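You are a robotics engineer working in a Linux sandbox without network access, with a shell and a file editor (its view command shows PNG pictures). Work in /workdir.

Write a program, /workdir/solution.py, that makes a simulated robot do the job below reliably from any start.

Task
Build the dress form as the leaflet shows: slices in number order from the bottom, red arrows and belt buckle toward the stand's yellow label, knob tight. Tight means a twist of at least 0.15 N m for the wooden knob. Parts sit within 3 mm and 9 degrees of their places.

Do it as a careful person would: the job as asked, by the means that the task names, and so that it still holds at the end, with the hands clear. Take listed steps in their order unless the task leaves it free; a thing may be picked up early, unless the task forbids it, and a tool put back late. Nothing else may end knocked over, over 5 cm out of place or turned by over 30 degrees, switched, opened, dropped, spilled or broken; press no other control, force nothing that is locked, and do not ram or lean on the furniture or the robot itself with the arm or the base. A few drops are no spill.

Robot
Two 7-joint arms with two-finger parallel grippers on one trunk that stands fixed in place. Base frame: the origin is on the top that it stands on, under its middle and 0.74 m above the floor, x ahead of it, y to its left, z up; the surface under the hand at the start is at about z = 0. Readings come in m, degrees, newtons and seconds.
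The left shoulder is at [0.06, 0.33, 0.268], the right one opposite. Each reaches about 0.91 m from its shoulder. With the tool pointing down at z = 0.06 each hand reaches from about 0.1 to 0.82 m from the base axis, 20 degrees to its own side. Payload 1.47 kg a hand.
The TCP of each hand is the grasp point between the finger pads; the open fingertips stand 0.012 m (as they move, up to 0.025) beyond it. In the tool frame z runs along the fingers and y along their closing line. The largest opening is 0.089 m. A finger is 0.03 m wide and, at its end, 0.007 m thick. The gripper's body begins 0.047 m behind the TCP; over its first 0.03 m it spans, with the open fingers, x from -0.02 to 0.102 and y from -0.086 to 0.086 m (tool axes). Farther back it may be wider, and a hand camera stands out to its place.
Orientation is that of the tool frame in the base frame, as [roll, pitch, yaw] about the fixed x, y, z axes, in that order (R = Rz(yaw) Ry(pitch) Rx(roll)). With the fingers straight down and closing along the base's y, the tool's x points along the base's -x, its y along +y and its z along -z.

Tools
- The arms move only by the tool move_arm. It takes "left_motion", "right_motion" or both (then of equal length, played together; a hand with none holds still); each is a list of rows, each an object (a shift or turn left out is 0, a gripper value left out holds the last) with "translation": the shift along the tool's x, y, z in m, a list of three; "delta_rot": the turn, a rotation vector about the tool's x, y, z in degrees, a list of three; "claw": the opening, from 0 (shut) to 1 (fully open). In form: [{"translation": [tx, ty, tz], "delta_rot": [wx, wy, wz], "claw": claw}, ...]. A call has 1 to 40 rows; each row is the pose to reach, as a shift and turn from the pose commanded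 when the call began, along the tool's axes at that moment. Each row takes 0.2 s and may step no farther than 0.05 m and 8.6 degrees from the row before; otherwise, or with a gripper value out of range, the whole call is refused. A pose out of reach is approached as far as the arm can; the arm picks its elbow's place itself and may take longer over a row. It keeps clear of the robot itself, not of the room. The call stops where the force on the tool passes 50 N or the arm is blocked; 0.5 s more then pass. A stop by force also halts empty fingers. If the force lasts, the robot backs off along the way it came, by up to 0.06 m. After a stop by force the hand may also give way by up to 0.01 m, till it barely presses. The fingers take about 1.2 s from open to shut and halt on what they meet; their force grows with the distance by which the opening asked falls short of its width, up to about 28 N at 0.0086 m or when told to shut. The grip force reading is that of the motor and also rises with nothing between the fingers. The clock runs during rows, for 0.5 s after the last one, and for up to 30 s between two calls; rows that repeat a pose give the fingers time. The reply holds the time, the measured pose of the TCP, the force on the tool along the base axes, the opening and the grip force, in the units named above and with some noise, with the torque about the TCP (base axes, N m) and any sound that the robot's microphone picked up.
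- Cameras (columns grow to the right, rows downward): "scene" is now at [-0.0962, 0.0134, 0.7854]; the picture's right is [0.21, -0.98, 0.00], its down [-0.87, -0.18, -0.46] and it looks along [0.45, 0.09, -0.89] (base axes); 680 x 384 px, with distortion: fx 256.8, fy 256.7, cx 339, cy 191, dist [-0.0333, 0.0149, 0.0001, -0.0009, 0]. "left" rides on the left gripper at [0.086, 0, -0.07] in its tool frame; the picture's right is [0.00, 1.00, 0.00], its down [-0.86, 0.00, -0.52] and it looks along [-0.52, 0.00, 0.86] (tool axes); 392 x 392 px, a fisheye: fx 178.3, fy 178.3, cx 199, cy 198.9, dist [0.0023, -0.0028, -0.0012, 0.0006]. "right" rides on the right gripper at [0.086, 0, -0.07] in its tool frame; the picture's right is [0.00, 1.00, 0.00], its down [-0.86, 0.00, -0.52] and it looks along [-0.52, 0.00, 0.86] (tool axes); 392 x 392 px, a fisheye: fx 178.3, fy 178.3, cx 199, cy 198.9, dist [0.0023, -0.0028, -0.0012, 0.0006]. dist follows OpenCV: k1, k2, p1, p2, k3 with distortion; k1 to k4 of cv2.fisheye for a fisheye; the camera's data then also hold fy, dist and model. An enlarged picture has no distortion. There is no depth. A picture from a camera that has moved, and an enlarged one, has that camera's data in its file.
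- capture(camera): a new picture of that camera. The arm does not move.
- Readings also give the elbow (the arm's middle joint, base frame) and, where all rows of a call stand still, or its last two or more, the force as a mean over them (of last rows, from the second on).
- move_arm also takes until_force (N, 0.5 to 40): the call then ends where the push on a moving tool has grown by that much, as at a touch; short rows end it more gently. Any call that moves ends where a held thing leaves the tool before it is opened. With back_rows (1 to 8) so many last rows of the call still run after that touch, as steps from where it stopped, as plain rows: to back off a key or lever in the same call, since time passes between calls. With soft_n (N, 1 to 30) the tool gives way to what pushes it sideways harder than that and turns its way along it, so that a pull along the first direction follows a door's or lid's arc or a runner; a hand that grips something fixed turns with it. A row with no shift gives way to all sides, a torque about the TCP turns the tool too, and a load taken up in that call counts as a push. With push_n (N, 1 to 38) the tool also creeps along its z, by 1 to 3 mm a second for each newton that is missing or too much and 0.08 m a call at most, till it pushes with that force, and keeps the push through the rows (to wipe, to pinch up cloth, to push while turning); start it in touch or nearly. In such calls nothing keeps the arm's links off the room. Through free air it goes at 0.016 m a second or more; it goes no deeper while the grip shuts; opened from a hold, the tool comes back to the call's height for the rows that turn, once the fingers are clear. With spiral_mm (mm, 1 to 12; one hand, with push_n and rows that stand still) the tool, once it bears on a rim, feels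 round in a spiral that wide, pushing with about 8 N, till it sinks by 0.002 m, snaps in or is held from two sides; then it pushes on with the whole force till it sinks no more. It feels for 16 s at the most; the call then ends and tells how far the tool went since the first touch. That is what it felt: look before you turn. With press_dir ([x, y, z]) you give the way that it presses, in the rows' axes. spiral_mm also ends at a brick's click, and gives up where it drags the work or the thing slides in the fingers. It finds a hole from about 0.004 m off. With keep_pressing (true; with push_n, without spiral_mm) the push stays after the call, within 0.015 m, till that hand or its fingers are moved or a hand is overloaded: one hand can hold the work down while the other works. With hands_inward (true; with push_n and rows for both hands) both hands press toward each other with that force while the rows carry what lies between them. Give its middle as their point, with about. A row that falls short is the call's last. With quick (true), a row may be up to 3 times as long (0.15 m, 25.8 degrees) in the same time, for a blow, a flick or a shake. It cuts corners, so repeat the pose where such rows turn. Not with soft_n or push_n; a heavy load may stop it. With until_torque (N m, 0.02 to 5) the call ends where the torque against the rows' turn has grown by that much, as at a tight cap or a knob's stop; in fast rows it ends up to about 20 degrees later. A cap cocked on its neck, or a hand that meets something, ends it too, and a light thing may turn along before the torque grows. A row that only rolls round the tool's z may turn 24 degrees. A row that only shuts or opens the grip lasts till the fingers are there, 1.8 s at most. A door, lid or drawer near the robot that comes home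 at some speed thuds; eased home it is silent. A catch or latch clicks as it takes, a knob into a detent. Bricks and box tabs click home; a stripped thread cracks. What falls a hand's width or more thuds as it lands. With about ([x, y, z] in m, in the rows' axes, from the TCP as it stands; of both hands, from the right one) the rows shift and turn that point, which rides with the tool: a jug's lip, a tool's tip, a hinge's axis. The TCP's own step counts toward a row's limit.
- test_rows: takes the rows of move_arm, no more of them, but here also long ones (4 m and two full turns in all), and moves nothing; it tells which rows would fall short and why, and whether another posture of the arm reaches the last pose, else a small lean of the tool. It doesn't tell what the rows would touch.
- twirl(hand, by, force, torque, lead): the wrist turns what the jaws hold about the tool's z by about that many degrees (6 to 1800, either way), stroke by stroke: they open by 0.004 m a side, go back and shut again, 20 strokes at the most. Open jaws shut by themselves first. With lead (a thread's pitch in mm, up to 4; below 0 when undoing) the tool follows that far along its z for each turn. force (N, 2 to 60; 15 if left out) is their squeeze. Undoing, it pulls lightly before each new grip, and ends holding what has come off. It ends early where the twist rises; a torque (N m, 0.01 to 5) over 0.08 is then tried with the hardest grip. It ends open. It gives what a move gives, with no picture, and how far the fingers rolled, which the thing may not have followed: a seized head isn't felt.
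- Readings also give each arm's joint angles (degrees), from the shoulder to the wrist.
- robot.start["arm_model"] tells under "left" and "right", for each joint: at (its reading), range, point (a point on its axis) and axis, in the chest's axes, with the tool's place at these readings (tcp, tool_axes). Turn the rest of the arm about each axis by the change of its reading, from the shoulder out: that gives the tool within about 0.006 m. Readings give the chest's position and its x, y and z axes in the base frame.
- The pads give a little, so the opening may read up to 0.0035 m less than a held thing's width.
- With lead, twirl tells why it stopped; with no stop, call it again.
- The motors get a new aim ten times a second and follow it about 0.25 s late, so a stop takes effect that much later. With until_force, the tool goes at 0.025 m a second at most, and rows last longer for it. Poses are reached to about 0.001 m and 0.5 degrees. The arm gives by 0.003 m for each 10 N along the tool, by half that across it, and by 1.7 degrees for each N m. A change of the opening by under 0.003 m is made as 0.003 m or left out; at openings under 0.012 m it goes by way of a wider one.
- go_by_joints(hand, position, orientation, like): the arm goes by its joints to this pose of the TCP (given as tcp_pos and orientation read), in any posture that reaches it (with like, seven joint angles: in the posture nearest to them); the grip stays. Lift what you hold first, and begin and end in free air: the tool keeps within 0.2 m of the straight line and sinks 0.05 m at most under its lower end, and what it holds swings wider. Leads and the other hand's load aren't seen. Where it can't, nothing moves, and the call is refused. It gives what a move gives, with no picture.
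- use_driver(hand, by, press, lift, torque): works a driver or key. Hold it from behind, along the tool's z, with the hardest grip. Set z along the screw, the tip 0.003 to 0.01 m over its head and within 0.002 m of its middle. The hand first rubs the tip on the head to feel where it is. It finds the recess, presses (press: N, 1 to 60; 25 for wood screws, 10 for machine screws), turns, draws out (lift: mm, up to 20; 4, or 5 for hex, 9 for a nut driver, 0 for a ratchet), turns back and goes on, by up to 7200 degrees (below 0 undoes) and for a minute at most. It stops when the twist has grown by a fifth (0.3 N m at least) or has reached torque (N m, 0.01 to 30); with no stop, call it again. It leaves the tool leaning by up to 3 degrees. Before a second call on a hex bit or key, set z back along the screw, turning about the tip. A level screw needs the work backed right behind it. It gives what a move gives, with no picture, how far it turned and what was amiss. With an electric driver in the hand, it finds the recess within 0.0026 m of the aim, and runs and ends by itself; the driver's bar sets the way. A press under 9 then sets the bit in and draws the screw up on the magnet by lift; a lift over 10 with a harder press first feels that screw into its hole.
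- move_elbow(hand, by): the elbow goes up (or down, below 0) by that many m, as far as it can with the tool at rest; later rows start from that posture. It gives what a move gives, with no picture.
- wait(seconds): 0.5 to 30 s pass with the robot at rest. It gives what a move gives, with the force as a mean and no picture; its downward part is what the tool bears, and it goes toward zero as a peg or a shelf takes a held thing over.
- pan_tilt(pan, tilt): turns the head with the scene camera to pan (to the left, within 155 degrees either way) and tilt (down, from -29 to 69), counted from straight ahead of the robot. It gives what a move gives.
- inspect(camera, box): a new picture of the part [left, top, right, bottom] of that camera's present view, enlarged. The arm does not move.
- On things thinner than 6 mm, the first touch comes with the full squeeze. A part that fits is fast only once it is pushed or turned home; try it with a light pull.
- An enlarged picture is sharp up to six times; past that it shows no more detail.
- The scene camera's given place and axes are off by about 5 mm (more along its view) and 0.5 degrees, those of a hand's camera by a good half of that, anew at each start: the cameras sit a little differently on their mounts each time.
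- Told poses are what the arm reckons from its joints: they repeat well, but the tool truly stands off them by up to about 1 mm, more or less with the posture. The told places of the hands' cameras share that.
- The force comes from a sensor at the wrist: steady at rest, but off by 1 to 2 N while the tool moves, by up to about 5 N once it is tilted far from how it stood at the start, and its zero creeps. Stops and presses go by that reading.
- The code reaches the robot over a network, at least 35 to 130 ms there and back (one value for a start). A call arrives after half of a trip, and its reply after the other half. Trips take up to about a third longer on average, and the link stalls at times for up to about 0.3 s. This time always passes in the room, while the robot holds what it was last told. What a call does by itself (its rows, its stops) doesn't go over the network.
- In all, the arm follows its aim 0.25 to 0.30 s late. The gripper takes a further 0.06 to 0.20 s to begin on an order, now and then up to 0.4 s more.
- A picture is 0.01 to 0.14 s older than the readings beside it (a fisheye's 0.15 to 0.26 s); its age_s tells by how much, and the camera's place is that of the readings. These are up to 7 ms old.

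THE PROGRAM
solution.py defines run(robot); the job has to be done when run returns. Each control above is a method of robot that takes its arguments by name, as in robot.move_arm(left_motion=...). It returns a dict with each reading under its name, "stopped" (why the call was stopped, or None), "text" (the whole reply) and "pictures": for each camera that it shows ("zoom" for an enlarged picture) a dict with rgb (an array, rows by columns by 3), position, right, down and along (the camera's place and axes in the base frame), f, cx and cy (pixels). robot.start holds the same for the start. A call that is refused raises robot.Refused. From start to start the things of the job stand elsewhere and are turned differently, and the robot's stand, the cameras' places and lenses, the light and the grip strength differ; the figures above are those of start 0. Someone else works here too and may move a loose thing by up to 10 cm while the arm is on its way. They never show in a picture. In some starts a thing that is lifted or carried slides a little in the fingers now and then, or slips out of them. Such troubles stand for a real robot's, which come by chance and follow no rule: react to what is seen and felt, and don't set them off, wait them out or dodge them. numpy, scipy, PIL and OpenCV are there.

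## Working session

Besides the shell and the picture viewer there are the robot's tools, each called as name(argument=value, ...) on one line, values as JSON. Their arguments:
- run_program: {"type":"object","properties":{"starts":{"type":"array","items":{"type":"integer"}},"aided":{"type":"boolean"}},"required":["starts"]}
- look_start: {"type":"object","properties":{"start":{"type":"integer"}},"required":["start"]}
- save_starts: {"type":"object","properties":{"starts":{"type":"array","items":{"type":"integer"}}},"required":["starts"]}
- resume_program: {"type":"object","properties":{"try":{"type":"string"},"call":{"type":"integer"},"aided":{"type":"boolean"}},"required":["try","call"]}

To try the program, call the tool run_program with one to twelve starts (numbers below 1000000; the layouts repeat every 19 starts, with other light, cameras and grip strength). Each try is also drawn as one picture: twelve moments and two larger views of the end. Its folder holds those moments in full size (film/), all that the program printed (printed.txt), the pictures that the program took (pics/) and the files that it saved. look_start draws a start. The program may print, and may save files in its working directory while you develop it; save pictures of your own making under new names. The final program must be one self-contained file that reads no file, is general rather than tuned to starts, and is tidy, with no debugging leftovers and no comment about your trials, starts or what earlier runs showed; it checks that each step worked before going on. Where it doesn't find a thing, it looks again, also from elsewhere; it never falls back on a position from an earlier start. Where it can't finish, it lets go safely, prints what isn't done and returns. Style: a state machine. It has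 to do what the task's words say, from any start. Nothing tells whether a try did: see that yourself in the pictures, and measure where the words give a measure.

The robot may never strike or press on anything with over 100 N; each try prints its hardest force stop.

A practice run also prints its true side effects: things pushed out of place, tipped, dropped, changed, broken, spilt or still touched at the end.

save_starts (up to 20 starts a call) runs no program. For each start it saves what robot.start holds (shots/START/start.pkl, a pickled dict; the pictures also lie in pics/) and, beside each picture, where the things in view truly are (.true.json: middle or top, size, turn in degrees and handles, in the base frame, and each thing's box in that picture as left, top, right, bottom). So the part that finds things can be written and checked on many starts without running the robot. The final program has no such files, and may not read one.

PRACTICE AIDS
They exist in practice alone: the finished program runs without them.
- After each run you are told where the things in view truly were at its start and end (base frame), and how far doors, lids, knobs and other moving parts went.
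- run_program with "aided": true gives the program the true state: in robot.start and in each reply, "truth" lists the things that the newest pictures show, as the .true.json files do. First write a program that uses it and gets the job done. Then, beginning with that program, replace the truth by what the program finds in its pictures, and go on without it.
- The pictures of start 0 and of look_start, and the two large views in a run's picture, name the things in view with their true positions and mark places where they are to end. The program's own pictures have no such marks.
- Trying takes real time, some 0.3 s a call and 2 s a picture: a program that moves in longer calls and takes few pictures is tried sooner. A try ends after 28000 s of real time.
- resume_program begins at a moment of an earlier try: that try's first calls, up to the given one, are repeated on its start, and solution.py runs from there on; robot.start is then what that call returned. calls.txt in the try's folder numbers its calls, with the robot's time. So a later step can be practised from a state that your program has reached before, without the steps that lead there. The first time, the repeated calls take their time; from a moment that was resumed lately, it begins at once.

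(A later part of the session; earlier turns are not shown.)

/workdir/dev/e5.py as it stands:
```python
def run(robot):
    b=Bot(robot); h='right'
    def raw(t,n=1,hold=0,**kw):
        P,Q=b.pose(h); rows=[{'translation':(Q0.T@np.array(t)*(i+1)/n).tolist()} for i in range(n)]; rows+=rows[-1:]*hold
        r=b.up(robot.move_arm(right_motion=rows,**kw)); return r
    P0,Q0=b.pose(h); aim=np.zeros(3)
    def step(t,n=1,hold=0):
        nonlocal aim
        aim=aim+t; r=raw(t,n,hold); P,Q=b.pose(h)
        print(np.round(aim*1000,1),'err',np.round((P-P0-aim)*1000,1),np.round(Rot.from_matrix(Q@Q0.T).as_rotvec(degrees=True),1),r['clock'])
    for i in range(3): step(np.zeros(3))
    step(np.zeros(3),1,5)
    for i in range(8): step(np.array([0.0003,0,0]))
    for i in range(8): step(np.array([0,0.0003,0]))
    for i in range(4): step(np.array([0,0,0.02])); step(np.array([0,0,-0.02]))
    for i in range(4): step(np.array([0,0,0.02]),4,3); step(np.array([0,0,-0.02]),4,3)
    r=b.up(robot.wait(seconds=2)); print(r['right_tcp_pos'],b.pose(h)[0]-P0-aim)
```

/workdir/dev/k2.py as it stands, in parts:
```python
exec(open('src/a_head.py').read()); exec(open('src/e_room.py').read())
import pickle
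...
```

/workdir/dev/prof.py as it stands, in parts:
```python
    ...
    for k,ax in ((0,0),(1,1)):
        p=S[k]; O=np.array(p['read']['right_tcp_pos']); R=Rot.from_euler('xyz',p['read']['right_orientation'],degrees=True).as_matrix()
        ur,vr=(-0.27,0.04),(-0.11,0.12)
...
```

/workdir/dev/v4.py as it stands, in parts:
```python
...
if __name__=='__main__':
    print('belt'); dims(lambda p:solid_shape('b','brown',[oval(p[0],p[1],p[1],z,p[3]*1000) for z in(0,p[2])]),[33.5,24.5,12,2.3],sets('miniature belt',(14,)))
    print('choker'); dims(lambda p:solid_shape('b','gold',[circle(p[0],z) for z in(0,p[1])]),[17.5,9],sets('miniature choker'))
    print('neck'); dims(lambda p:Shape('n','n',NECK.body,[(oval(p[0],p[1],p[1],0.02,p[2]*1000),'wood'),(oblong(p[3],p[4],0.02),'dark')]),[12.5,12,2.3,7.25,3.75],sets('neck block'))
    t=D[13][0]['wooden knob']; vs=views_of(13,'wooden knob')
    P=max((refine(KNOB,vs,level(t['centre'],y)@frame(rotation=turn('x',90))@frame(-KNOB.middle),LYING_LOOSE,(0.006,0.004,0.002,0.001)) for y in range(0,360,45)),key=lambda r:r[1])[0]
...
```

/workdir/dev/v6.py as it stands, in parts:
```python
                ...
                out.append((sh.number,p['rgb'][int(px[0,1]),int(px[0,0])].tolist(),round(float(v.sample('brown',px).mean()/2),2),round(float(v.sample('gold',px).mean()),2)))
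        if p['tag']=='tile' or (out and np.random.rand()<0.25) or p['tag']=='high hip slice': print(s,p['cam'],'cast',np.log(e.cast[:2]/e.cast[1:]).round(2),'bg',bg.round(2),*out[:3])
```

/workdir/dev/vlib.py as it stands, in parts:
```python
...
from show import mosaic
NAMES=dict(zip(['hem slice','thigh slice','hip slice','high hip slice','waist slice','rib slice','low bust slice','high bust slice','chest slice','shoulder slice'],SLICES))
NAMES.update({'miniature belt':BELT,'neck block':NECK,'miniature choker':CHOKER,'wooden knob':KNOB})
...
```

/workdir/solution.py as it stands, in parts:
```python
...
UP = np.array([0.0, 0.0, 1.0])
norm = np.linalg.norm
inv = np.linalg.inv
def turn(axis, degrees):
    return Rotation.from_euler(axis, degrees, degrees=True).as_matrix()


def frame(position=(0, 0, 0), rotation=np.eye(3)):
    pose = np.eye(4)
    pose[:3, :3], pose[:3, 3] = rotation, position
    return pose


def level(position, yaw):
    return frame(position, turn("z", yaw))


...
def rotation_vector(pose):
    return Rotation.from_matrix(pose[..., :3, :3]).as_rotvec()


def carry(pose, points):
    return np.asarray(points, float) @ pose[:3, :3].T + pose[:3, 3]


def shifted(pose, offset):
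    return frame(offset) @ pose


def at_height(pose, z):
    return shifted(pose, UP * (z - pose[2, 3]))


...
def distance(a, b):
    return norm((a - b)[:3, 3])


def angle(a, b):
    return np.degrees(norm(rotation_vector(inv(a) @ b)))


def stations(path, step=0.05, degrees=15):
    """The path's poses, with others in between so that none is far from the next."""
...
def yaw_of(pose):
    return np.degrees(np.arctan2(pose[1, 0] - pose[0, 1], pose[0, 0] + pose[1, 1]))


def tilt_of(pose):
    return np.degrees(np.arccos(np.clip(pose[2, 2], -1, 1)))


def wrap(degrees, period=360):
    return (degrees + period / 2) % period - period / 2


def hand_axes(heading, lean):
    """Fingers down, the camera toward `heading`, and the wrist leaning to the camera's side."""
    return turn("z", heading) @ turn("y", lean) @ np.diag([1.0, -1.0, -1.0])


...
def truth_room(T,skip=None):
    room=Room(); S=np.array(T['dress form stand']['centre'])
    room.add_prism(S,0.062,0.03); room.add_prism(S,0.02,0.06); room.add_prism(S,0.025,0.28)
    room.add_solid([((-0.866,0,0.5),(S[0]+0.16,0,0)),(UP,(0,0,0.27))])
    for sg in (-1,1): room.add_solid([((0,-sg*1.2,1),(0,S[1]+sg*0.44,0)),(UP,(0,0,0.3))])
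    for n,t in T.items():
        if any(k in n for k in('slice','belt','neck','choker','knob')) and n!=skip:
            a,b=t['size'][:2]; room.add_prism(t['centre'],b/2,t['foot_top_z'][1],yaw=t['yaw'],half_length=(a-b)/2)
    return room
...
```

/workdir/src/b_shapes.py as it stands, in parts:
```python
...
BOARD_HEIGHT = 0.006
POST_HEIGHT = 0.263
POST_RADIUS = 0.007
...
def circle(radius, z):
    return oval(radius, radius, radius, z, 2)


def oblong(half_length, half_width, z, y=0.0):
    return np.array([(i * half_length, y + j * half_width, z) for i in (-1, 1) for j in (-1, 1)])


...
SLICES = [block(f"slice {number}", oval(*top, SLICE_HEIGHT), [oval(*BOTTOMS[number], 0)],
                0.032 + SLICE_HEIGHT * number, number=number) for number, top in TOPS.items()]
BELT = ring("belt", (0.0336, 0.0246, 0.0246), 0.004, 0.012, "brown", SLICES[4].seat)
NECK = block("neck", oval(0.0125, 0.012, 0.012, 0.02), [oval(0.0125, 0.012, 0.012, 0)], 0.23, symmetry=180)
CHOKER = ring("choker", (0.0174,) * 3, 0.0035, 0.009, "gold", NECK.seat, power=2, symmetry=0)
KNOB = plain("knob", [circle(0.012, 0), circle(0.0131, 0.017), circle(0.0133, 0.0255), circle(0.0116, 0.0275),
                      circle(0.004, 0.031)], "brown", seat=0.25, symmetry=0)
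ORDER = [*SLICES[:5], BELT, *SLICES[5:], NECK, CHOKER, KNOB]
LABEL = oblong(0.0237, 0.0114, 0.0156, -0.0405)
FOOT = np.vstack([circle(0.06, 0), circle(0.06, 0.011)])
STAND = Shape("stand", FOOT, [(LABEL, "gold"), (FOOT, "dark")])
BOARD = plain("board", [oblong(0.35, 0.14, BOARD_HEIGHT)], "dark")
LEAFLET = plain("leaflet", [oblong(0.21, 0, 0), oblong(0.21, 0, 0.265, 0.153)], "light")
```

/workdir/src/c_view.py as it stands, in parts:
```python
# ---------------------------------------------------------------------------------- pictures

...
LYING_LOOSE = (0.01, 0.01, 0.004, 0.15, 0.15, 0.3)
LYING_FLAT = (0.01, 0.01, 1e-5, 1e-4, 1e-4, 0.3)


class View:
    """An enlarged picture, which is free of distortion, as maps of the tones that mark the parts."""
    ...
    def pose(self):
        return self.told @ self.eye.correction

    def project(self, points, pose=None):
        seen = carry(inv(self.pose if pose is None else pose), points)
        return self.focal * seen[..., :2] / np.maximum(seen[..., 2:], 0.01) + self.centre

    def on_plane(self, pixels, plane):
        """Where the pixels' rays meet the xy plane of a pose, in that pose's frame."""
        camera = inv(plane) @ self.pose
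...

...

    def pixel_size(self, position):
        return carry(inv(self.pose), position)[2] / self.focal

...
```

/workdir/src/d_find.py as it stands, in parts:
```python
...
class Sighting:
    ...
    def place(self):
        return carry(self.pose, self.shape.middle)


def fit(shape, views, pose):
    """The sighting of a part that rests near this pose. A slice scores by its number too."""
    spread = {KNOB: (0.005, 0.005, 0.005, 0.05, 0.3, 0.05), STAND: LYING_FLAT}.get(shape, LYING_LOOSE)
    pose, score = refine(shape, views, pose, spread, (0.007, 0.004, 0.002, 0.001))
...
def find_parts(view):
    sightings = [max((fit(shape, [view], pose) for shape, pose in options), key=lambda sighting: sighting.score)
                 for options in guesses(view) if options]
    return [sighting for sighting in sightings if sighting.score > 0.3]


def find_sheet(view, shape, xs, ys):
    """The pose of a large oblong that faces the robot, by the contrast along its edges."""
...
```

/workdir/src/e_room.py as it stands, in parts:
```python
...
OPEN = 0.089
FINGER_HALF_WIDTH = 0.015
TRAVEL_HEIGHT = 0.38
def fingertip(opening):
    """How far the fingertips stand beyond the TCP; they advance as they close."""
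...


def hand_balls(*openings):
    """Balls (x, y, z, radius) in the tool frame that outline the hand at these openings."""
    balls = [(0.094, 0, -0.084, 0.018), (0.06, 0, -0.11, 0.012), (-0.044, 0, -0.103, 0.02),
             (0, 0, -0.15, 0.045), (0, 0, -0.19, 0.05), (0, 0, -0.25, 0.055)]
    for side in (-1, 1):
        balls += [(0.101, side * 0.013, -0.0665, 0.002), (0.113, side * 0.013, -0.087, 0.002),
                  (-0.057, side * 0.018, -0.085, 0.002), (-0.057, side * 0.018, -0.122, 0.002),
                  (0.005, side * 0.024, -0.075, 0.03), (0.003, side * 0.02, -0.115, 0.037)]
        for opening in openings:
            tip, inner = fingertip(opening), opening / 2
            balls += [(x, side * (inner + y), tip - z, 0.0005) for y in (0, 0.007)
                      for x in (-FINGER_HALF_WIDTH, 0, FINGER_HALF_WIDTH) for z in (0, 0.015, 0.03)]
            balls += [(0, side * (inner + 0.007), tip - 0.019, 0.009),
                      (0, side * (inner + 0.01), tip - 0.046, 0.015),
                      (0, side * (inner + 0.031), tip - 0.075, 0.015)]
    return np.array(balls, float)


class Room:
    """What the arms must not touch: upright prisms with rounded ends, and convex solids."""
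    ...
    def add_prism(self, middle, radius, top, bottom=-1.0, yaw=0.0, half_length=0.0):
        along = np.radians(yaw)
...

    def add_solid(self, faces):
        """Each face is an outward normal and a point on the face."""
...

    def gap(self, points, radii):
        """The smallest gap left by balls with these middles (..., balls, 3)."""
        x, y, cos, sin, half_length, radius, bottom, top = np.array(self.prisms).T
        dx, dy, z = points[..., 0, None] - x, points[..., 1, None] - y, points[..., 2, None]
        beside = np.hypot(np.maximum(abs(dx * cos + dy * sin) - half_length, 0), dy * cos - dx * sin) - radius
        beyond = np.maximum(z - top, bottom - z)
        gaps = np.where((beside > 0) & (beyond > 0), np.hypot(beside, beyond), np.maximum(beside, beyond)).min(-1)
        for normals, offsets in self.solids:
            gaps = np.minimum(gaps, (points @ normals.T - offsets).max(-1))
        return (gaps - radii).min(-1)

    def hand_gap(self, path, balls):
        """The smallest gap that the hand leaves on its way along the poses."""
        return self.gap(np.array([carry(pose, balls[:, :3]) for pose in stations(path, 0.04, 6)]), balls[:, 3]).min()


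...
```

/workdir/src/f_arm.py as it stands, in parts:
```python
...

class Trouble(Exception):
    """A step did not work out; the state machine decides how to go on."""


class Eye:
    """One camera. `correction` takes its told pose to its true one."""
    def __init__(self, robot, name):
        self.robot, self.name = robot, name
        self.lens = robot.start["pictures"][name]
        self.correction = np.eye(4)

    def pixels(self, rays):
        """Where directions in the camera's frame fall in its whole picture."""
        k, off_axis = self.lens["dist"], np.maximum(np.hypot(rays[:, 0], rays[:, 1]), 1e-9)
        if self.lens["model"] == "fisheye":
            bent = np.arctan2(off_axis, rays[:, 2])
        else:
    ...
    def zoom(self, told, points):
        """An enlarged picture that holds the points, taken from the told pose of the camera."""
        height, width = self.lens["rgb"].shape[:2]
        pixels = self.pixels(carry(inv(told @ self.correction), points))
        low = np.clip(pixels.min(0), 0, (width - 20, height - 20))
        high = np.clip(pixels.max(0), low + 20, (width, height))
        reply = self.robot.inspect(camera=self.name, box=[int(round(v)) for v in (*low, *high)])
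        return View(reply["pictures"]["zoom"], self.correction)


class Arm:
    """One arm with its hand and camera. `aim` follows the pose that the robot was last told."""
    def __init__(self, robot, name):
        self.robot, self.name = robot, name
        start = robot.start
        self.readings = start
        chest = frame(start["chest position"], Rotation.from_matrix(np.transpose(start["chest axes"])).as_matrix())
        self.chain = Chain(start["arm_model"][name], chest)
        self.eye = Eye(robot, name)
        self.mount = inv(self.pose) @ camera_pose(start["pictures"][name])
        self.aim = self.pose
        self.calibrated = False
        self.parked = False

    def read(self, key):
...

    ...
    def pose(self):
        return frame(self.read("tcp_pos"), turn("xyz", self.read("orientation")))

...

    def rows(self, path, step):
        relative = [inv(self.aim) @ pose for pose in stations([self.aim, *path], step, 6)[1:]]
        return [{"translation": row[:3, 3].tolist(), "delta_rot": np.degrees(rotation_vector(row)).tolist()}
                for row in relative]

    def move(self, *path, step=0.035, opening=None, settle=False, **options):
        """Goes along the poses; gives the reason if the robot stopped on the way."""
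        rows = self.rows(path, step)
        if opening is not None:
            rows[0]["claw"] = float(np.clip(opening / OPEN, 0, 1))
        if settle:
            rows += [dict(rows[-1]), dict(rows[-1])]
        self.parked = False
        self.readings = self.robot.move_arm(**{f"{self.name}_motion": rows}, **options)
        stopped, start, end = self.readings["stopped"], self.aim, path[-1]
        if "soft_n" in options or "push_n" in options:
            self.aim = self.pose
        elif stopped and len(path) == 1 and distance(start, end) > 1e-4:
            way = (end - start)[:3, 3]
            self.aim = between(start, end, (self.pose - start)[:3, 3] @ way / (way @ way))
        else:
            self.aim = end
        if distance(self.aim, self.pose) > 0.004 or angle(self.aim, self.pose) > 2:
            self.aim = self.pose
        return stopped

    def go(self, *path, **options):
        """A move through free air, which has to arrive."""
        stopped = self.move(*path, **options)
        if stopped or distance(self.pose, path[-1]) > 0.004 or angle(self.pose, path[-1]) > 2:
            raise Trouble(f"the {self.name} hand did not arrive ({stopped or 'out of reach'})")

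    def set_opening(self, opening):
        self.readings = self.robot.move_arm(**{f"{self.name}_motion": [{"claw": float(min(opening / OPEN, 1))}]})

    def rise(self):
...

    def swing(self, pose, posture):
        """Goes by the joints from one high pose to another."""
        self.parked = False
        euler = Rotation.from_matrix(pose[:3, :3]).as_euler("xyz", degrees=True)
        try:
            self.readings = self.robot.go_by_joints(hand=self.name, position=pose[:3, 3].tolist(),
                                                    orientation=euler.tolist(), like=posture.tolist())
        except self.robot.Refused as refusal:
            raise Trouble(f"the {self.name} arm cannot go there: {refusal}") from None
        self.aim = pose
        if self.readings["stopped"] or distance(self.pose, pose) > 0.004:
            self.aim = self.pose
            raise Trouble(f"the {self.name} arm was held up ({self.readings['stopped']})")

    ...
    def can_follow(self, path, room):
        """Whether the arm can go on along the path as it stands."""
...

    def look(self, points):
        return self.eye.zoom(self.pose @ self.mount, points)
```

View /workdir/view/a.png

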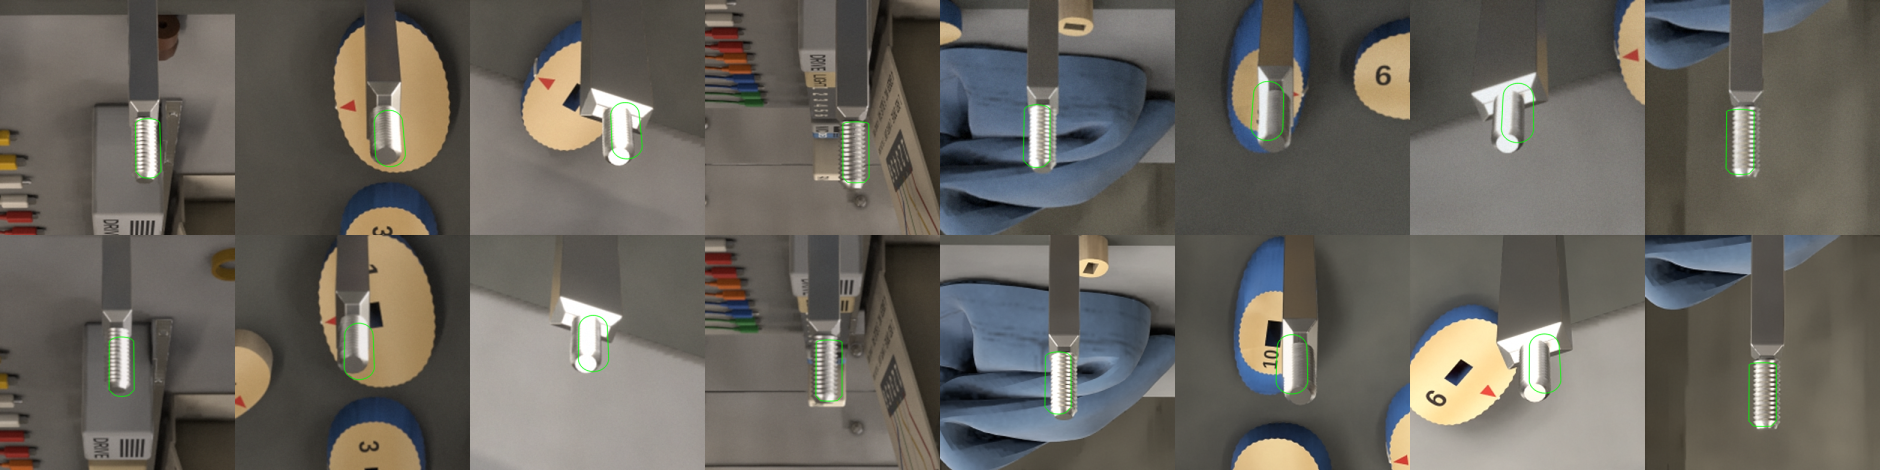

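```bash
cd /workdir && python - <<'E'
s=open('src/e_room.py').read()
s=s.replace('''(0, 0, -0.15, 0.045), (0, 0, -0.19, 0.05), (0, 0, -0.25, 0.055)]
''','''(0, 0, -0.15, 0.045), (0, 0, -0.19, 0.05), (0, 0, -0.25, 0.055), (-0.057, 0, -0.085, 0),
             (-0.02, 0, -0.047, 0), (-0.005, 0, -0.047, 0), (0.01, 0, -0.047, 0), (0.03, 0, -0.047, 0)]
''').replace('(-0.057, side * 0.018, -0.085, 0.002), (-0.057, side * 0.018, -0.122, 0.002)','(-0.057, side * 0.018, -0.085, 0), (-0.057, side * 0.018, -0.122, 0)')
s=s.replace('''    def gap(self, points, radii):''','''    def add_part(self, shape, pose, margin, headroom):
        body = carry(pose, shape.body)
        length, width = np.ptp(body @ turn("z", yaw_of(pose)), axis=0)[:2]
        if tilt_of(pose) > 45:
            width = length = norm(shape.size[1:])
        self.add_prism(carry(pose, shape.middle), width / 2 + margin, body[:, 2].max() + headroom,
                       yaw=yaw_of(pose), half_length=max(length - width, 0) / 2)

    def gap(self, points, radii):''')
s=s.replace('stations(path, 0.04, 6)','stations(path, 0.015, 5)')
open('src/e_room.py','w').write(s)

s=open('src/f_arm.py').read()
s=s.replace('''        self.correction = np.eye(4)

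    def pixels''','''        self.correction = np.eye(4)
        colours = self.lens["rgb"].reshape(-1, 3).astype(float)
        lit = colours[(colours.min(1) > 30) & (colours.max(1) < 235)]
        greys = lit[np.ptp(lit, axis=1) < 0.3 * lit.max(1)]
        self.cast = np.median(greys / greys[:, 1:2], axis=0)

    def pixels''')
s=s.replace('''        reply = self.robot.inspect(camera=self.name, box=[int(round(v)) for v in (*low, *high)])
        return View(reply["pictures"]["zoom"], self.correction)
''','''        return self.enlarge((*low, *high))

    def enlarge(self, box):
        reply = self.robot.inspect(camera=self.name, box=[int(round(edge)) for edge in box])
        return View(reply["pictures"]["zoom"], self)
''')
a=s.index('    def go(self'); b=s.index('    def set_opening')
s=s[:a]+'''    def go(self, *path, **options):
        """Moves through free air, which have to arrive."""
        for pose in path:
            stopped = self.move(pose, **options)
            if stopped or distance(self.pose, pose) > 0.004 or angle(self.pose, pose) > 2:
                raise Trouble(f"the {self.name} hand did not arrive ({stopped or 'out of reach'})")

'''+s[b:]
s=s.replace("def move(self, *path, step=0.035,","def move(self, pose, step=0.04,").replace('''        """Goes along the poses; gives the reason if the robot stopped on the way."""
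        rows = self.rows(path, step)''','''        """Goes straight to the pose; gives the reason if the robot stopped on the way."""
        rows = self.rows(pose, step)''').replace('''        stopped, start, end = self.readings["stopped"], self.aim, path[-1]''','''        stopped, start, end = self.readings["stopped"], self.aim, pose''').replace("stopped and len(path) == 1 and","stopped and")
s=s.replace('''    def rows(self, path, step):
        relative = [inv(self.aim) @ pose for pose in stations([self.aim, *path], step, 6)[1:]]''','''    def rows(self, pose, step):
        step = max(step, distance(self.aim, pose) / 36)
        relative = [inv(self.aim) @ station for station in stations([self.aim, pose], step, 7)[1:]]''')
a=s.index('    def look(self')
s=s[:a]+'''    def travel(self, path, room, balls):
        """Goes to the path's first pose, low if there is room, in a posture that can follow the rest."""
        goal = path[0]
        for height in (0, 0.14, TRAVEL_HEIGHT):
            route = [at_height(pose, height) for pose in (self.aim, goal) if pose[2, 3] < height] + [goal]
            if room.hand_gap([self.aim] + route, balls) > 0.004 and self.can_follow(route + path[1:], room):
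                self.go(*route[:-1])
                if not self.move(goal, settle=True) and distance(self.pose, goal) < 0.004 and angle(self.pose, goal) < 2:
                    return
                if self.readings["stopped"]:
                    raise Trouble(f"the {self.name} hand was stopped ({self.readings['stopped']})")
                break
        plan = self.plan(path, room)
        if plan is None:
            raise Trouble(f"the {self.name} arm has no way there")
        self.rise()
        self.swing(at_height(goal, max(TRAVEL_HEIGHT, goal[2, 3])), plan[1])
        self.go(goal, settle=True)

    def park(self):
        if not self.parked:
            self.rise()
            side = self.chain.side
            self.swing(frame((0.2, side * 0.64, 0.42), hand_axes(side * 90, 0)), PARKED_POSTURE)
            self.parked = True

    def look(self, place, radius, height=0.02):
        """An enlarged picture of an upright cylinder about that place."""
        rims = np.vstack([circle(radius, z) for z in (-height / 2, height / 2)])
        return self.eye.zoom(self.pose @ self.mount, rims + place)


'''
s=s.replace('''class Trouble(Exception):''','''PARKED_POSTURE = np.array([15.0, -45, -45, 106, -31, 107, 60])


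class Trouble(Exception):''')
open('src/f_arm.py','w').write(s)
s=open('src/b_shapes.py').read()
s=s.replace('FOOT = np.vstack([circle(0.06, 0), circle(0.06, 0.011)])','FOOT = np.vstack([circle(0.0598, 0), circle(0.0585, 0.013)])')
open('src/b_shapes.py','w').write(s)
s=open('src/d_find.py').read()
s=s.replace('''    return [sighting for sighting in sightings if sighting.score > 0.3]''','''    return [sighting for sighting in sightings if sighting.sure]''')
s=s.replace('''        return carry(self.pose, self.shape.middle)
''','''        return carry(self.pose, self.shape.middle)

    @property
    def sure(self):
        return self.score > {STAND: 0.3, KNOB: 0.42, BELT: 0.45, NECK: 0.72}.get(self.shape, 0.58)
''')
open('src/d_find.py','w').write(s)
E
cat > src/g_bench.py <<'E'
# ---------------------------------------------------------------------------------- the bench

class Bench:
    """What the cameras have shown so far."""

    def __init__(self):
        self.parts = {}
        self.mounted = []
        self.board = self.leaflet = self.stand = None

    def is_drawing(self, view, sighting):
        """Whether what was seen is printed on the leaflet."""
        sheet = self.leaflet @ frame(rotation=turn("x", 60))
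        across = view.on_plane(view.project(sighting.place), sheet)[0]
        return carry(inv(sheet), sighting.place)[2] < 0 and abs(across) < 0.215

    def sightings(self, views):
        """The best sighting of each thing in the pictures that is on the table and not yet mounted."""
        found = []
        for view in views:
            for sighting in find_parts(view):
                ray = sighting.place - view.pose[:3, 3]
                near = norm((sighting.place - self.board[:3, 3])[:2]) < 0.6 and -ray[2] > 0.4 * norm(ray)
                if near and sighting.shape not in self.mounted and not self.is_drawing(view, sighting):
                    found.append(sighting)
        return {sighting.shape: sighting for sighting in sorted(found, key=lambda sighting: sighting.score)}

    def note(self, views):
        seen = self.sightings(views)
        self.parts.update({shape: sighting for shape, sighting in seen.items() if shape is not STAND})
        return seen

    def shift(self, offset):
        self.board, self.leaflet = shifted(self.board, offset), shifted(self.leaflet, offset)
        for sighting in self.parts.values():
            sighting.pose = shifted(sighting.pose, offset)

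    def room(self, without=None, margin=0.003):
        room = Room()
        board, leaflet = self.board, self.leaflet
        room.add_solid([(UP, carry(board, (0, 0, BOARD_HEIGHT)))] + [
            (side * board[:3, axis], carry(board, side * (BOARD.size / 2 + margin) * (1, 1, 0)))
            for axis in (0, 1) for side in (-1, 1)])
        room.add_solid([(leaflet[:3, :3] @ (0, -0.866, 0.5), carry(leaflet, (0, -0.005 - margin, 0))),
                        (UP, (0, 0, 0.275))] +
                       [(side * leaflet[:3, 0], carry(leaflet, (side * (0.215 + margin), 0, 0))) for side in (-1, 1)])
        room.add_solid([(-leaflet[:3, 1], carry(leaflet, (0, 0.17, 0)))])
        for side in (-1, 1):
            room.add_solid([(board[:3, :3] @ (-1.2 * side, 0, 1), carry(board, (side * 0.455, 0, 0))), (UP, 0.3 * UP)])
        for radius, top in ((0.06, 0.016), (0.018, SLICES[0].seat), (POST_RADIUS, POST_HEIGHT + margin)):
            room.add_prism(self.stand[:2, 3], radius + margin, self.stand[2, 3] + top)
        for shape in self.mounted:
            room.add_part(shape, shifted(self.stand, shape.seat * UP), 0.001, 0)
        for shape, sighting in self.parts.items():
            if shape is not without:
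                room.add_part(shape, sighting.pose, margin, margin)
        return room

    def free_spots(self, shape):
        """Places on the board for the part, those with more room round them first."""
        spots = carry(self.board, [(x, y, BOARD_HEIGHT) for x in np.arange(-0.3, 0.301, 0.02)
                                   for y in np.arange(-0.09, 0.051, 0.02)])
        gaps = np.minimum(norm((spots - self.stand[:3, 3])[:, :2], axis=1) - 0.09, 0.1)
        for other, sighting in self.parts.items():
            if other is not shape:
                gaps = np.minimum(gaps, norm((spots - sighting.place)[:, :2], axis=1) - other.size[0] / 2)
        chosen = []
        for index in np.argsort(-gaps):
            if gaps[index] > shape.size[0] / 2 + 0.005 and all(norm(spots[index] - spot) > 0.05 for spot in chosen):
                chosen.append(spots[index])
        return chosen


E
cat > src/h_grips.py <<'E'
# ---------------------------------------------------------------------------------- grips

HOVER = 0.095
FINGER_ROOM = 0.016

# Lean, and how far the fingertips' lowest corner stands from the middle toward the lean. A leaning
# hand lets the post pass beside it.
MOUNTING_LEANS = [(0, 0), (28, 0.007), (38, 0.008), (35, 0.009)]
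MOVING_LEANS = [(0, 0), (-25, 0.006), (25, 0.006), (-45, 0.008)]
RIGHTING_LEANS = [(-55, 0.011), (35, 0.011)]


@dataclass
class Grip:
    arm: Arm
    tool: np.ndarray
    width: float
    held: np.ndarray

    @property
    def opening(self):
        return min(OPEN, self.width + FINGER_ROOM)

    @property
    def approach(self):
        return [shifted(self.tool, HOVER * UP), self.tool]

    @property
    def balls(self):
        return hand_balls(self.width, self.opening)


def on_its_side(pose):
    return 45 < tilt_of(pose) < 135


def underside(shape, pose):
    """The frame in the middle of the part's underside as it lies, and its size along that frame's axes."""
    axes = pose[:3, :3]
    if on_its_side(pose):
        across = np.cross(UP, axes[:, 2]) / norm(np.cross(UP, axes[:, 2]))
        axes = np.column_stack([axes[:, 2], across, np.cross(axes[:, 2], across)])
    elif tilt_of(pose) > 90:
        axes = axes @ turn("x", 180)
    body = carry(pose, shape.body) @ axes
    middle = (body.min(0) + body.max(0)) / 2
    return frame(axes @ (middle[0], middle[1], body[:, 2].min()), axes), np.ptp(body, axis=0)


def grips(arm, shape, pose, leans):
    """Ways for the arm to take the part across its width, the earlier leans first."""
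    base, size = underside(shape, pose)
    headings = range(0, 360, {0: 30, 180: 90, 360: 180}[shape.symmetry])
    lift = {KNOB: 0.012, NECK: 0.004}.get(shape, 0.0015)
    if on_its_side(pose):
        headings, lift = (0, 180), 0.003
    for lean, offset in leans:
        for heading in headings:
            width = size[0 if heading % 180 == 90 else 1] + (0.002 if shape is BELT else 0)
            axes = hand_axes(0, lean)
            corner = axes @ (np.sign(lean) * FINGER_HALF_WIDTH, 0, fingertip(width))
            tool = base @ level((0, 0, 0), heading) @ frame((np.sign(lean) * offset, 0, lift) - corner, axes)
            yield Grip(arm, tool, width, inv(tool) @ pose)


def load_balls(shape, held):
    """Balls in the tool frame that outline a held part."""
    return np.insert(carry(held, shape.body[::4]), 3, 0.003, axis=1)


def ease(grip, path, room):
    """How well the arm can take the gripping hand along the path; None if it cannot."""
    if room.hand_gap(path, grip.balls) > 0:
        plan = grip.arm.plan(path, room)
        return plan and plan[0]
    return None


def mounting_path(grip, shape, stand, room):
    """The best way for the hand from above the post to the part's place, with its ease; or None."""
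    ways = []
    for yaw in range(0, 360, shape.symmetry or 45):
        seat = stand @ level(shape.seat * UP, yaw)
        path = [at_height(seat, stand[2, 3] + POST_HEIGHT + 0.02) @ inv(grip.held), seat @ inv(grip.held)]
        score = ease(grip, path, room)
        if score:
            ways.append((score - 0.0003 * angle(grip.tool, path[0]), path))
    return max(ways, key=lambda way: way[0], default=None)


E
cat > src/i_job.py <<'E'
# ---------------------------------------------------------------------------------- the job

ATTEMPTS = 10


class Job:
    """The state machine. Each state is a method that does one step, checks it and gives the next state."""

    def __init__(self, robot):
        self.robot = robot
        self.arms = [Arm(robot, "left"), Arm(robot, "right")]
        self.head = Eye(robot, "scene")
        self.bench = Bench()
        self.stands = {}
        self.arm = None
        self.grip = None
        self.holding = False
        self.views = []
        self.attempts = 0
        self.failure = None

    @property
    def shape(self):
        return ORDER[min(len(self.bench.mounted), len(ORDER) - 1)]

    def run(self):
        state = self.survey
        while state is not None:
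            try:
                state = state()
            except (Trouble, self.robot.Refused) as trouble:
                state = self.after(trouble)

    def after(self, trouble):
        self.attempts += 1
        self.failure = str(trouble)
        if self.attempts > ATTEMPTS + 3:
            return self.report
        return self.recover

    # ------------------------------------------------------------------ helpers of the states

    def use(self, arm):
        for other in self.arms:
            if other is not arm:
                other.park()
        self.arm = arm

    def nearer_first(self, place):
        return sorted(self.arms, key=lambda arm: norm(place - arm.chain.shoulder) - 0.05 * (arm is self.arm))

    def view_from_elsewhere(self, arm, place, earlier, range_=0.16):
        """Brings the arm's camera to face the place, from a side unlike those of the earlier views."""
        room, balls = self.bench.room(margin=0.012), hand_balls(OPEN)
        options = []
        for heading in range(0, 360, 30):
            for lean in (-15, 5, 25):
                for further in (0, 0.05):
                    axes = hand_axes(heading, lean)
                    pose = frame(place - axes @ carry(arm.mount, (0, 0, range_ + further)), axes)
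                    novelty = min([80] + [angle(pose @ arm.mount, view.told) for view in earlier])
                    options.append((0.1 * angle(arm.aim, pose) + 0.1 * abs(lean) + 400 * further - novelty, pose))
        for _, pose in sorted(options, key=lambda option: option[0]):
            if room.hand_gap([pose, at_height(pose, TRAVEL_HEIGHT)], balls) > 0 and arm.plan([pose], room):
                self.use(arm)
                arm.travel([pose], self.bench.room(), balls)
                return True
        return False

    def observe(self, shape):
        """Looks at a loose part from where the hand stands; gives the view, or None if it is not there."""
        known = self.bench.parts[shape]
        view = self.arm.look(known.place, shape.size[0] / 2 + (0.016 if self.arm.calibrated else 0.03))
        seen = fit(shape, [view], known.pose)
        if shape is KNOB or seen.score < 0.7:
            seen = max(seen, self.bench.sightings([view]).get(shape, seen), key=lambda sighting: sighting.score)
        if seen.sure:
            self.bench.parts[shape] = seen
            return view
        del self.bench.parts[shape]
        self.bench.note([self.arm.look(known.place, 0.14)])
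        return None

    # ------------------------------------------------------------------ finding everything

    def survey(self):
        """Both arms out of the way, and the head's camera over the whole table."""
        for arm in self.arms:
            arm.rise()
        for arm in self.arms:
            arm.park()
        self.robot.pan_tilt(pan=0, tilt=64)
        bench = self.bench
        whole = self.head.enlarge((0, 0, *self.head.lens["rgb"].shape[1::-1]))
        bench.board = find_sheet(whole, BOARD, np.arange(0.2, 0.5, 0.005), np.arange(-0.25, 0.25, 0.005))
        bench.leaflet = find_sheet(whole, LEAFLET, bench.board[0, 3] + np.arange(0.12, 0.3, 0.005),
                                   np.arange(-0.35, 0.35, 0.005))
        tiles = [self.head.zoom(whole.told, carry(bench.board, oblong(0.2, 0.14, 0.01) + (x, y, 0)))
                 for y in (-0.19, -0.02, 0.14) for x in (-0.3, 0, 0.3)]
        seen = bench.note(tiles)
        if bench.stand is None:
            if STAND not in seen:
                raise Trouble("the stand is not to be seen")
            bench.stand = seen[STAND].pose
        return self.choose

    def calibrate(self):
        """Finds how a hand's camera sits on its mount, from four views of one slice."""
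        arm = next(arm for arm in self.arms if not arm.calibrated)
        handy = carry(self.bench.board, (-0.18 * arm.chain.side, -0.02, 0))
        slices = sorted((part for part in self.bench.parts.values() if part.shape.number),
                        key=lambda part: norm(part.place - handy))
        if not slices:
            raise Trouble("no slice is to be seen")
        shape, views = slices[self.attempts % len(slices)].shape, []
        while len(views) < 4:
            if not self.view_from_elsewhere(arm, self.bench.parts[shape].place, views):
                raise Trouble(f"the {arm.name} camera cannot get to {shape.name}")
            views.append(self.observe(shape))
            if views[-1] is None:
                raise Trouble(f"{shape.name} is not where it was")
        start = self.bench.parts[shape].pose
        pose, score = refine(shape, views, start, LYING_LOOSE, (0.012, 0.009, 0.006, 0.004, 0.002, 0.001), arm.eye)
        if score < 0.75:
            arm.eye.correction = np.eye(4)
            raise Trouble(f"the {arm.name} camera's views do not agree")
        self.bench.parts[shape].pose = pose
        arm.calibrated = True
        return self.choose

    def locate_post(self):
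        """Measures where the stand is in one arm's own reckoning."""
        arm = next(arm for arm in self.arms if arm not in self.stands)
        rough, views = self.bench.stand, []
        label = carry(rough, LABEL.mean(0) / 2)
        while len(views) < 2 and self.view_from_elsewhere(arm, label, views, 0.19):
            views.append(arm.look(rough[:3, 3], 0.08))
        if not views:
            raise Trouble(f"the {arm.name} camera cannot get to the stand")
        pose, score = refine(STAND, views, rough, LYING_FLAT, (0.015, 0.01, 0.006, 0.003, 0.0015))
        if score < 0.35:
            raise Trouble("the stand is not where it seemed to be")
        if not self.stands:
            offset = (pose - rough)[:3, 3]
            self.bench.shift(offset)
            self.bench.stand = pose
        self.stands[arm] = pose
        return self.choose

    def search(self):
        """Looks for a missing part with the hands' cameras, first where the shoulders hide the table."""
        spots = [(x, y, 0.01) for y in (-0.08, 0.12, -0.24) for x in (-0.38, 0.38, -0.14, 0.14)]
        for spot in carry(self.bench.board, spots):
            for arm in self.nearer_first(spot):
                if self.view_from_elsewhere(arm, spot, [], 0.26):
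                    self.bench.note([arm.look(spot, 0.15)])
                    break
            if self.shape in self.bench.parts:
                return self.choose
        raise Trouble(f"{self.shape.name} is not to be found")

    # ------------------------------------------------------------------ one part after the other

    def choose(self):
        if len(self.bench.mounted) == len(ORDER) or self.attempts > ATTEMPTS:
            return self.finish
        if any(arm.calibrated and arm not in self.stands for arm in self.arms):
            return self.locate_post
        if not all(arm.calibrated for arm in self.arms):
            return self.calibrate
        if self.shape not in self.bench.parts:
            return self.search
        self.views = []
        return self.plan if self.shape.number and not self.attempts else self.inspect

    def inspect(self):
        """A look at the part from a side of its own."""
        place = self.bench.parts[self.shape].place
        if not any(self.view_from_elsewhere(arm, place, self.views) for arm in self.nearer_first(place)):
            return self.plan
        view = self.observe(self.shape)
        if view is None:
            return self.lost
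        self.views = [view]
        return self.plan

    def lost(self):
        self.attempts += 1
        self.failure = f"{self.shape.name} was not where it had been seen"
        return self.choose if self.shape in self.bench.parts else self.survey

    def mounting_grip(self, pose, arms):
        """The best grip that takes the part from this pose straight onto the post, or None."""
        shape = self.shape
        if tilt_of(pose) > 30:
            return None
        at_post = self.bench.room(without=shape)
        for margin in (0.005, 0.0015):
            room = self.bench.room(without=shape, margin=margin)
            for lean in MOUNTING_LEANS:
                rated = []
                for grip in (grip for arm in arms for grip in grips(arm, shape, pose, [lean])):
                    taking = ease(grip, grip.approach, room)
                    mounting = taking and mounting_path(grip, shape, self.stands[grip.arm], at_post)
                    if mounting:
                        staying = 0.08 * (grip.arm is self.arm) - 0.0004 * angle(grip.arm.aim, grip.tool)
                        rated.append((taking + mounting[0] + staying, grip))
                if rated:
                    return max(rated, key=lambda rating: rating[0])[1]
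        return None

    def resting_path(self, grip):
        """A way to set the held part down upright on the board, where it can be taken for mounting."""
        room = self.bench.room(without=self.shape)
        for spot in self.bench.free_spots(self.shape)[:6]:
            poses = [level(spot, yaw_of(self.bench.stand) + yaw) for yaw in range(0, 360, 30)]
            for pose in sorted(poses, key=lambda pose: angle(grip.tool, pose @ inv(grip.held))):
                tool = shifted(pose @ inv(grip.held), 0.002 * UP)
                path = [shifted(tool, 0.06 * UP), tool]
                if ease(grip, path, room) and self.mounting_grip(pose, self.arms):
                    return path
        return None

    def moving_grip(self, pose, arms):
        """A grip that takes the part from this pose to a better place, or None."""
        leans = RIGHTING_LEANS if on_its_side(pose) else MOVING_LEANS
        for margin in (0.004, 0.001, -0.002):
            room = self.bench.room(without=self.shape, margin=margin)
            for arm in arms:
                for grip in grips(arm, self.shape, pose, leans):
                    if ease(grip, grip.approach, room) and self.resting_path(grip):
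                        return grip
        return None

    def plan(self):
        part = self.bench.parts[self.shape]
        self.grip = self.mounting_grip(part.pose, self.arms) or self.moving_grip(part.pose, self.nearer_first(part.place))
        if self.grip is None:
            self.attempts += 1
            self.failure = f"there is no room to grip {self.shape.name}"
            return self.inspect if self.attempts <= ATTEMPTS else self.finish
        return self.hover

    def hover(self):
        """Comes above the part and measures it once more."""
        grip, shape = self.grip, self.shape
        expected = self.bench.parts[shape].pose
        self.use(grip.arm)
        room = self.bench.room(without=shape, margin=0.001)
        grip.arm.travel(grip.approach, self.bench.room(), hand_balls(OPEN))
        view = self.observe(shape)
        if view is None:
            return self.lost
        seen = self.bench.parts[shape]
        both = fit(shape, self.views[-1:] + [view], seen.pose)
        if both.score > 0.8 * seen.score:
            seen = self.bench.parts[shape] = both
        self.views.append(view)
        pose = nearest_alike(shape, settled(seen.pose), expected)
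        grip.tool = pose @ inv(grip.held)
        if angle(pose, expected) < 25 and room.hand_gap(grip.approach, grip.balls) > -0.0015:
            if grip.arm.can_follow(grip.approach, room):
                return self.pick
        self.attempts += len(self.views) > 2
        return self.plan if self.attempts <= ATTEMPTS else self.finish

    def pick(self):
        grip, arm = self.grip, self.arm
        arm.go(shifted(grip.tool, 0.06 * UP), opening=grip.opening)
        arm.go(shifted(grip.tool, 0.03 * UP))
        arm.move(grip.tool, step=0.004, until_force=6)
        if distance(arm.pose, grip.tool) > 0.003:
            raise Trouble(f"the hand met something on its way to {self.shape.name}")
        arm.set_opening(0)
        if not -0.006 < arm.opening - grip.width < 0.004:
            raise Trouble(f"the fingers did not close on {self.shape.name} as they should")
        self.holding = True
        grip.held = inv(shifted(grip.tool, UP * (arm.pose - grip.tool)[2, 3])) @ grip.tool @ grip.held
        arm.go(shifted(arm.aim, 0.02 * UP), step=0.01)
        arm.go(shifted(arm.aim, 0.045 * UP), settle=True)
        return self.carry_to_post

    def measure_load(self):
        """Looks at how the part sits in the fingers; tells whether it could be made out."""
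        grip, arm, shape = self.grip, self.arm, self.shape
        pose = arm.pose @ grip.held
        view = arm.look(carry(pose, shape.middle), shape.size[0] / 2 + 0.006, shape.size[2] + 0.016)
        pose, score = refine(shape, [view], pose, IN_THE_FINGERS, (0.005, 0.003, 0.002, 0.001))
        if score > 0.4:
            grip.held = inv(arm.pose) @ pose
        return score > 0.4

    def carry_to_post(self):
        grip, arm, shape = self.grip, self.arm, self.shape
        way = mounting_path(grip, shape, self.stands[arm], self.bench.room(without=shape, margin=0.0005))
        if way is None:
            return self.set_down
        self.path = way[1]
        arm.travel(self.path, self.bench.room(without=shape), np.vstack([grip.balls, load_balls(shape, grip.held)]))
        self.seat = self.path[1] @ grip.held
        if not self.measure_load():
            return self.set_down
        self.path = [at_height(self.seat, (self.path[0] @ grip.held)[2, 3]) @ inv(grip.held), self.seat @ inv(grip.held)]
        if self.bench.room(without=shape, margin=0).hand_gap([self.path[0], shifted(self.path[1], 0.003 * UP)], grip.balls) < 0:
            return self.set_down
        return self.screw if shape is KNOB else self.thread

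    def load_height(self):
        return (self.arm.pose @ self.grip.held)[2, 3]

    def thread(self):
        """Lowers the part over the post to its place."""
        arm, shape, seat = self.arm, self.shape, self.seat
        inside = {BELT: SLICES[4], CHOKER: NECK}.get(shape)
        entry = self.stands[arm][2, 3] + (inside.seat + inside.size[2] if inside else POST_HEIGHT)

        def tool(z):
            return at_height(seat, z) @ inv(self.grip.held)

        arm.go(tool(self.stands[arm][2, 3] + POST_HEIGHT + 0.005))
        if inside:
            arm.go(tool(entry + 0.005), step=0.015)
        arm.move(tool(max(entry - 0.03, seat[2, 3] - 0.003)), step=0.003, until_force=7)
        for _ in range(3):
            gap = self.load_height() - seat[2, 3]
            if gap < 0.0015:
                break
            if gap > 0.012:
                arm.move(shifted(arm.aim, (0.007 - gap) * UP), step=0.012, soft_n=2)
            arm.move(shifted(arm.aim, (seat[2, 3] - 0.003 - self.load_height()) * UP), step=0.002, until_force=5)
        else:
            raise Trouble(f"{shape.name} does not go down")
        return self.release

    def release(self):
        arm = self.arm
        arm.set_opening(self.grip.opening)
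        self.holding = False
        arm.go(arm.aim @ frame((0, 0, -0.035)), opening=OPEN, step=0.02)
        return self.check

    def check(self):
        """Looks whether the part has come to its place on the stand."""
        arm, shape = self.arm, self.shape
        seat = shifted(self.stands[arm], shape.seat * UP)
        arm.go(shifted(arm.aim @ frame((0, 0, -0.025)), 0.04 * UP), settle=True)
        view = arm.look(carry(seat, shape.middle), shape.size[0] / 2 + 0.012, 0.04)
        pose, score = refine(shape, [view], seat, ON_THE_POST, (0.004, 0.002, 0.001))
        if score < 0.45 or distance(pose, seat) > 0.004:
            raise Trouble(f"{shape.name} is not at its place")
        if shape.number or shape is NECK:
            offset = (pose - seat)[:3, 3] * (1, 1, 0)
            self.stands = {each: shifted(stand, offset) for each, stand in self.stands.items()}
            self.bench.stand = self.stands[arm]
        self.bench.mounted.append(shape)
        self.bench.parts.pop(shape, None)
        self.attempts = 0
        return self.choose

    def screw(self):
        arm = self.arm
        raise SystemExit

    def set_down(self):
        """Puts the held part on the board, to take it anew."""
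        grip, arm, shape = self.grip, self.arm, self.shape
        path = self.resting_path(grip)
        if path is None:
            raise Trouble(f"there is no room to set {shape.name} down")
        arm.travel(path, self.bench.room(without=shape), np.vstack([grip.balls, load_balls(shape, grip.held)]))
        arm.go(shifted(path[1], 0.015 * UP))
        arm.move(shifted(path[1], -0.008 * UP), step=0.002, until_force=4)
        self.bench.parts[shape] = Sighting(shape, arm.pose @ grip.held, 1)
        arm.set_opening(grip.opening)
        self.holding = False
        arm.go(shifted(arm.aim, 0.07 * UP))
        arm.set_opening(OPEN)
        self.attempts += 1
        return self.choose

    def recover(self):
        raise SystemExit

    def finish(self):
        for arm in self.arms:
            arm.park()
        return self.report

    def report(self):
        missing = [shape.name for shape in ORDER if shape not in self.bench.mounted]
        print(f"Not done: {', '.join(missing)}; {self.failure}." if missing else "The dress form is built.")


def run(robot):
    Job(robot).run()
E
python - <<'E'
s=open('/workdir/src/c_view.py').read()
s=s.replace('''LYING_FLAT = (0.01, 0.01, 1e-5, 1e-4, 1e-4, 0.3)
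''','''LYING_FLAT = (0.01, 0.01, 1e-5, 1e-4, 1e-4, 0.3)
IN_THE_FINGERS = (0.0015, 0.0015, 0.0015, 0.04, 0.06, 0.03)
ON_THE_POST = (0.002, 0.002, 0.002, 0.01, 0.01, 0.1)
''')
open('/workdir/src/c_view.py','w').write(s)
s=open('/workdir/src/h_grips.py').read()
s=s.replace('''def underside(shape''','''def settled(pose):
    """A pose that is all but level is taken as level."""
    return level(pose[:3, 3], yaw_of(pose)) if tilt_of(pose) < 3 else pose


def nearest_alike(shape, pose, other):
    """Of the poses in which the part looks the same, the one nearest to another."""
    spin = yaw_of(inv(pose) @ other)
    return pose @ level((0, 0, 0), spin - wrap(spin, shape.symmetry) if shape.symmetry else spin)


def underside(shape''')
open('/workdir/src/h_grips.py','w').write(s)
E
cat > dev/dbg.py <<'E'


# ======== development only ========
import functools, time as _time, traceback
_NAMES=dict(zip(['hem slice','thigh slice','hip slice','high hip slice','waist slice','rib slice','low bust slice','high bust slice','chest slice','shoulder slice'],SLICES))
_NAMES.update({'miniature belt':BELT,'neck block':NECK,'miniature choker':CHOKER,'wooden knob':KNOB,'dress form stand':STAND})
_D=dict(truth={},clock=0,n=0,job=None)
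def _p(pose): return f"{(1000*pose[:3,3]).round(1)} y{yaw_of(pose):.1f} t{tilt_of(pose):.1f}"
class _Robot:
    def __init__(s,r): s._r=r; s.start=r.start; s.Refused=r.Refused; s._note(r.start)
    def _note(s,r):
        _D['clock']=r.get('clock',_D['clock'])
        for t in r.get('truth') or []:
            if t['name'] in _NAMES: _D['truth'][_NAMES[t['name']]]=t
    def __getattr__(s,name):
        def call(**k):
            try: r=getattr(s._r,name)(**k)
            except s.Refused as e: print('   REFUSED',name,e); raise
            _D['n']+=1; s._note(r)
            if name in('move_arm','twirl','go_by_joints','wait'):
                h=k.get('hand') or ('left' if 'left_motion' in k else 'right')
                opts={a:b for a,b in k.items() if 'motion' not in a and a not in('position','orientation','like','hand')}
                if opts or r['stopped'] or VERBOSE:
                    j=_D['job']; z=''
                    if j and j.holding:
                        P=frame(r[h+'_tcp_pos'],turn('xyz',r[h+'_orientation']))@j.grip.held; z='load '+_p(P)
                    print(f"   #{_D['n']} {name} {h} {opts} F{r[h+'_contact_force']} w{r[h+'_gripper_width']} {z} {r['stopped'] or ''}")
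                    if name=='twirl' or 'spiral_mm' in k: print('      ',r['text'][:r['text'].find('clock')][:400] or r['text'][-400:])
                for line in r['text'].split('\n'):
                    if 'sound' in line or 'heard' in line: print('      ',line[:200])
            return r
        return call
_refine=refine
def refine(shape,views,pose,spread,reaches=(0.004,0.002,0.001),eye=None):
    P,q=_refine(shape,views,pose,spread,reaches,eye)
    import sys
    who=sys._getframe(1).f_code.co_name
    if who not in('fit',):
        print(f"   #{_D['n']} {who} {shape.name} q{q:.2f} {_p(P)} moved {(1000*(inv(pose)@P)[:3,3]).round(1)} {np.degrees(rotation_vector(inv(pose)@P)).round(1)}",_err(shape,P))
        if eye: print('   correction',(1000*eye.correction[:3,3]).round(1))
    return P,q
def _err(shape,P):
    t=_D['truth'].get(shape)
    if not t: return ''
    c=carry(P,shape.middle) if shape is not STAND else P[:3,3]+[0,0,0.132]
    return f"ERR {(1000*(c-t['centre'])).round(1)} y{wrap(yaw_of(P)-t['yaw'],shape.symmetry or 1e-9):.0f} t{t.get('tilt',0)}"
def _wrap(name):
    f=getattr(Job,name)
    @functools.wraps(f)
    def g(self,*a):
        _D['job']=self
        if name in('after',): print('   TROUBLE',a[0])
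        elif name!='observe': print(f"[{_D['clock']:.0f}s #{_D['n']}] {name} {self.shape.name} a{self.attempts}")
        r=f(self,*a)
        if name=='observe':
            s=self.bench.parts.get(a[0]); print(f"   #{_D['n']} observe",r is not None,s and f"q{s.score:.2f} {_p(s.pose)} {_err(s.shape,s.pose)}")
        if name=='survey':
            for s in self.bench.parts.values(): print(f"     {s.shape.name} q{s.score:.2f} {_p(s.pose)} {_err(s.shape,s.pose)}")
            print('     stand',_p(self.bench.stand),'missing',[s.name for s in ORDER if s not in self.bench.parts and s not in self.bench.mounted])
        if name=='plan' and self.grip: print('   grip',self.grip.arm.name,'lean',round(180-tilt_of(self.grip.tool)),'head',round(np.degrees(np.arctan2(self.grip.tool[1,0],self.grip.tool[0,0]))))
        if name=='pick': print('   width',self.arm.opening,'expected',round(self.grip.width,4))
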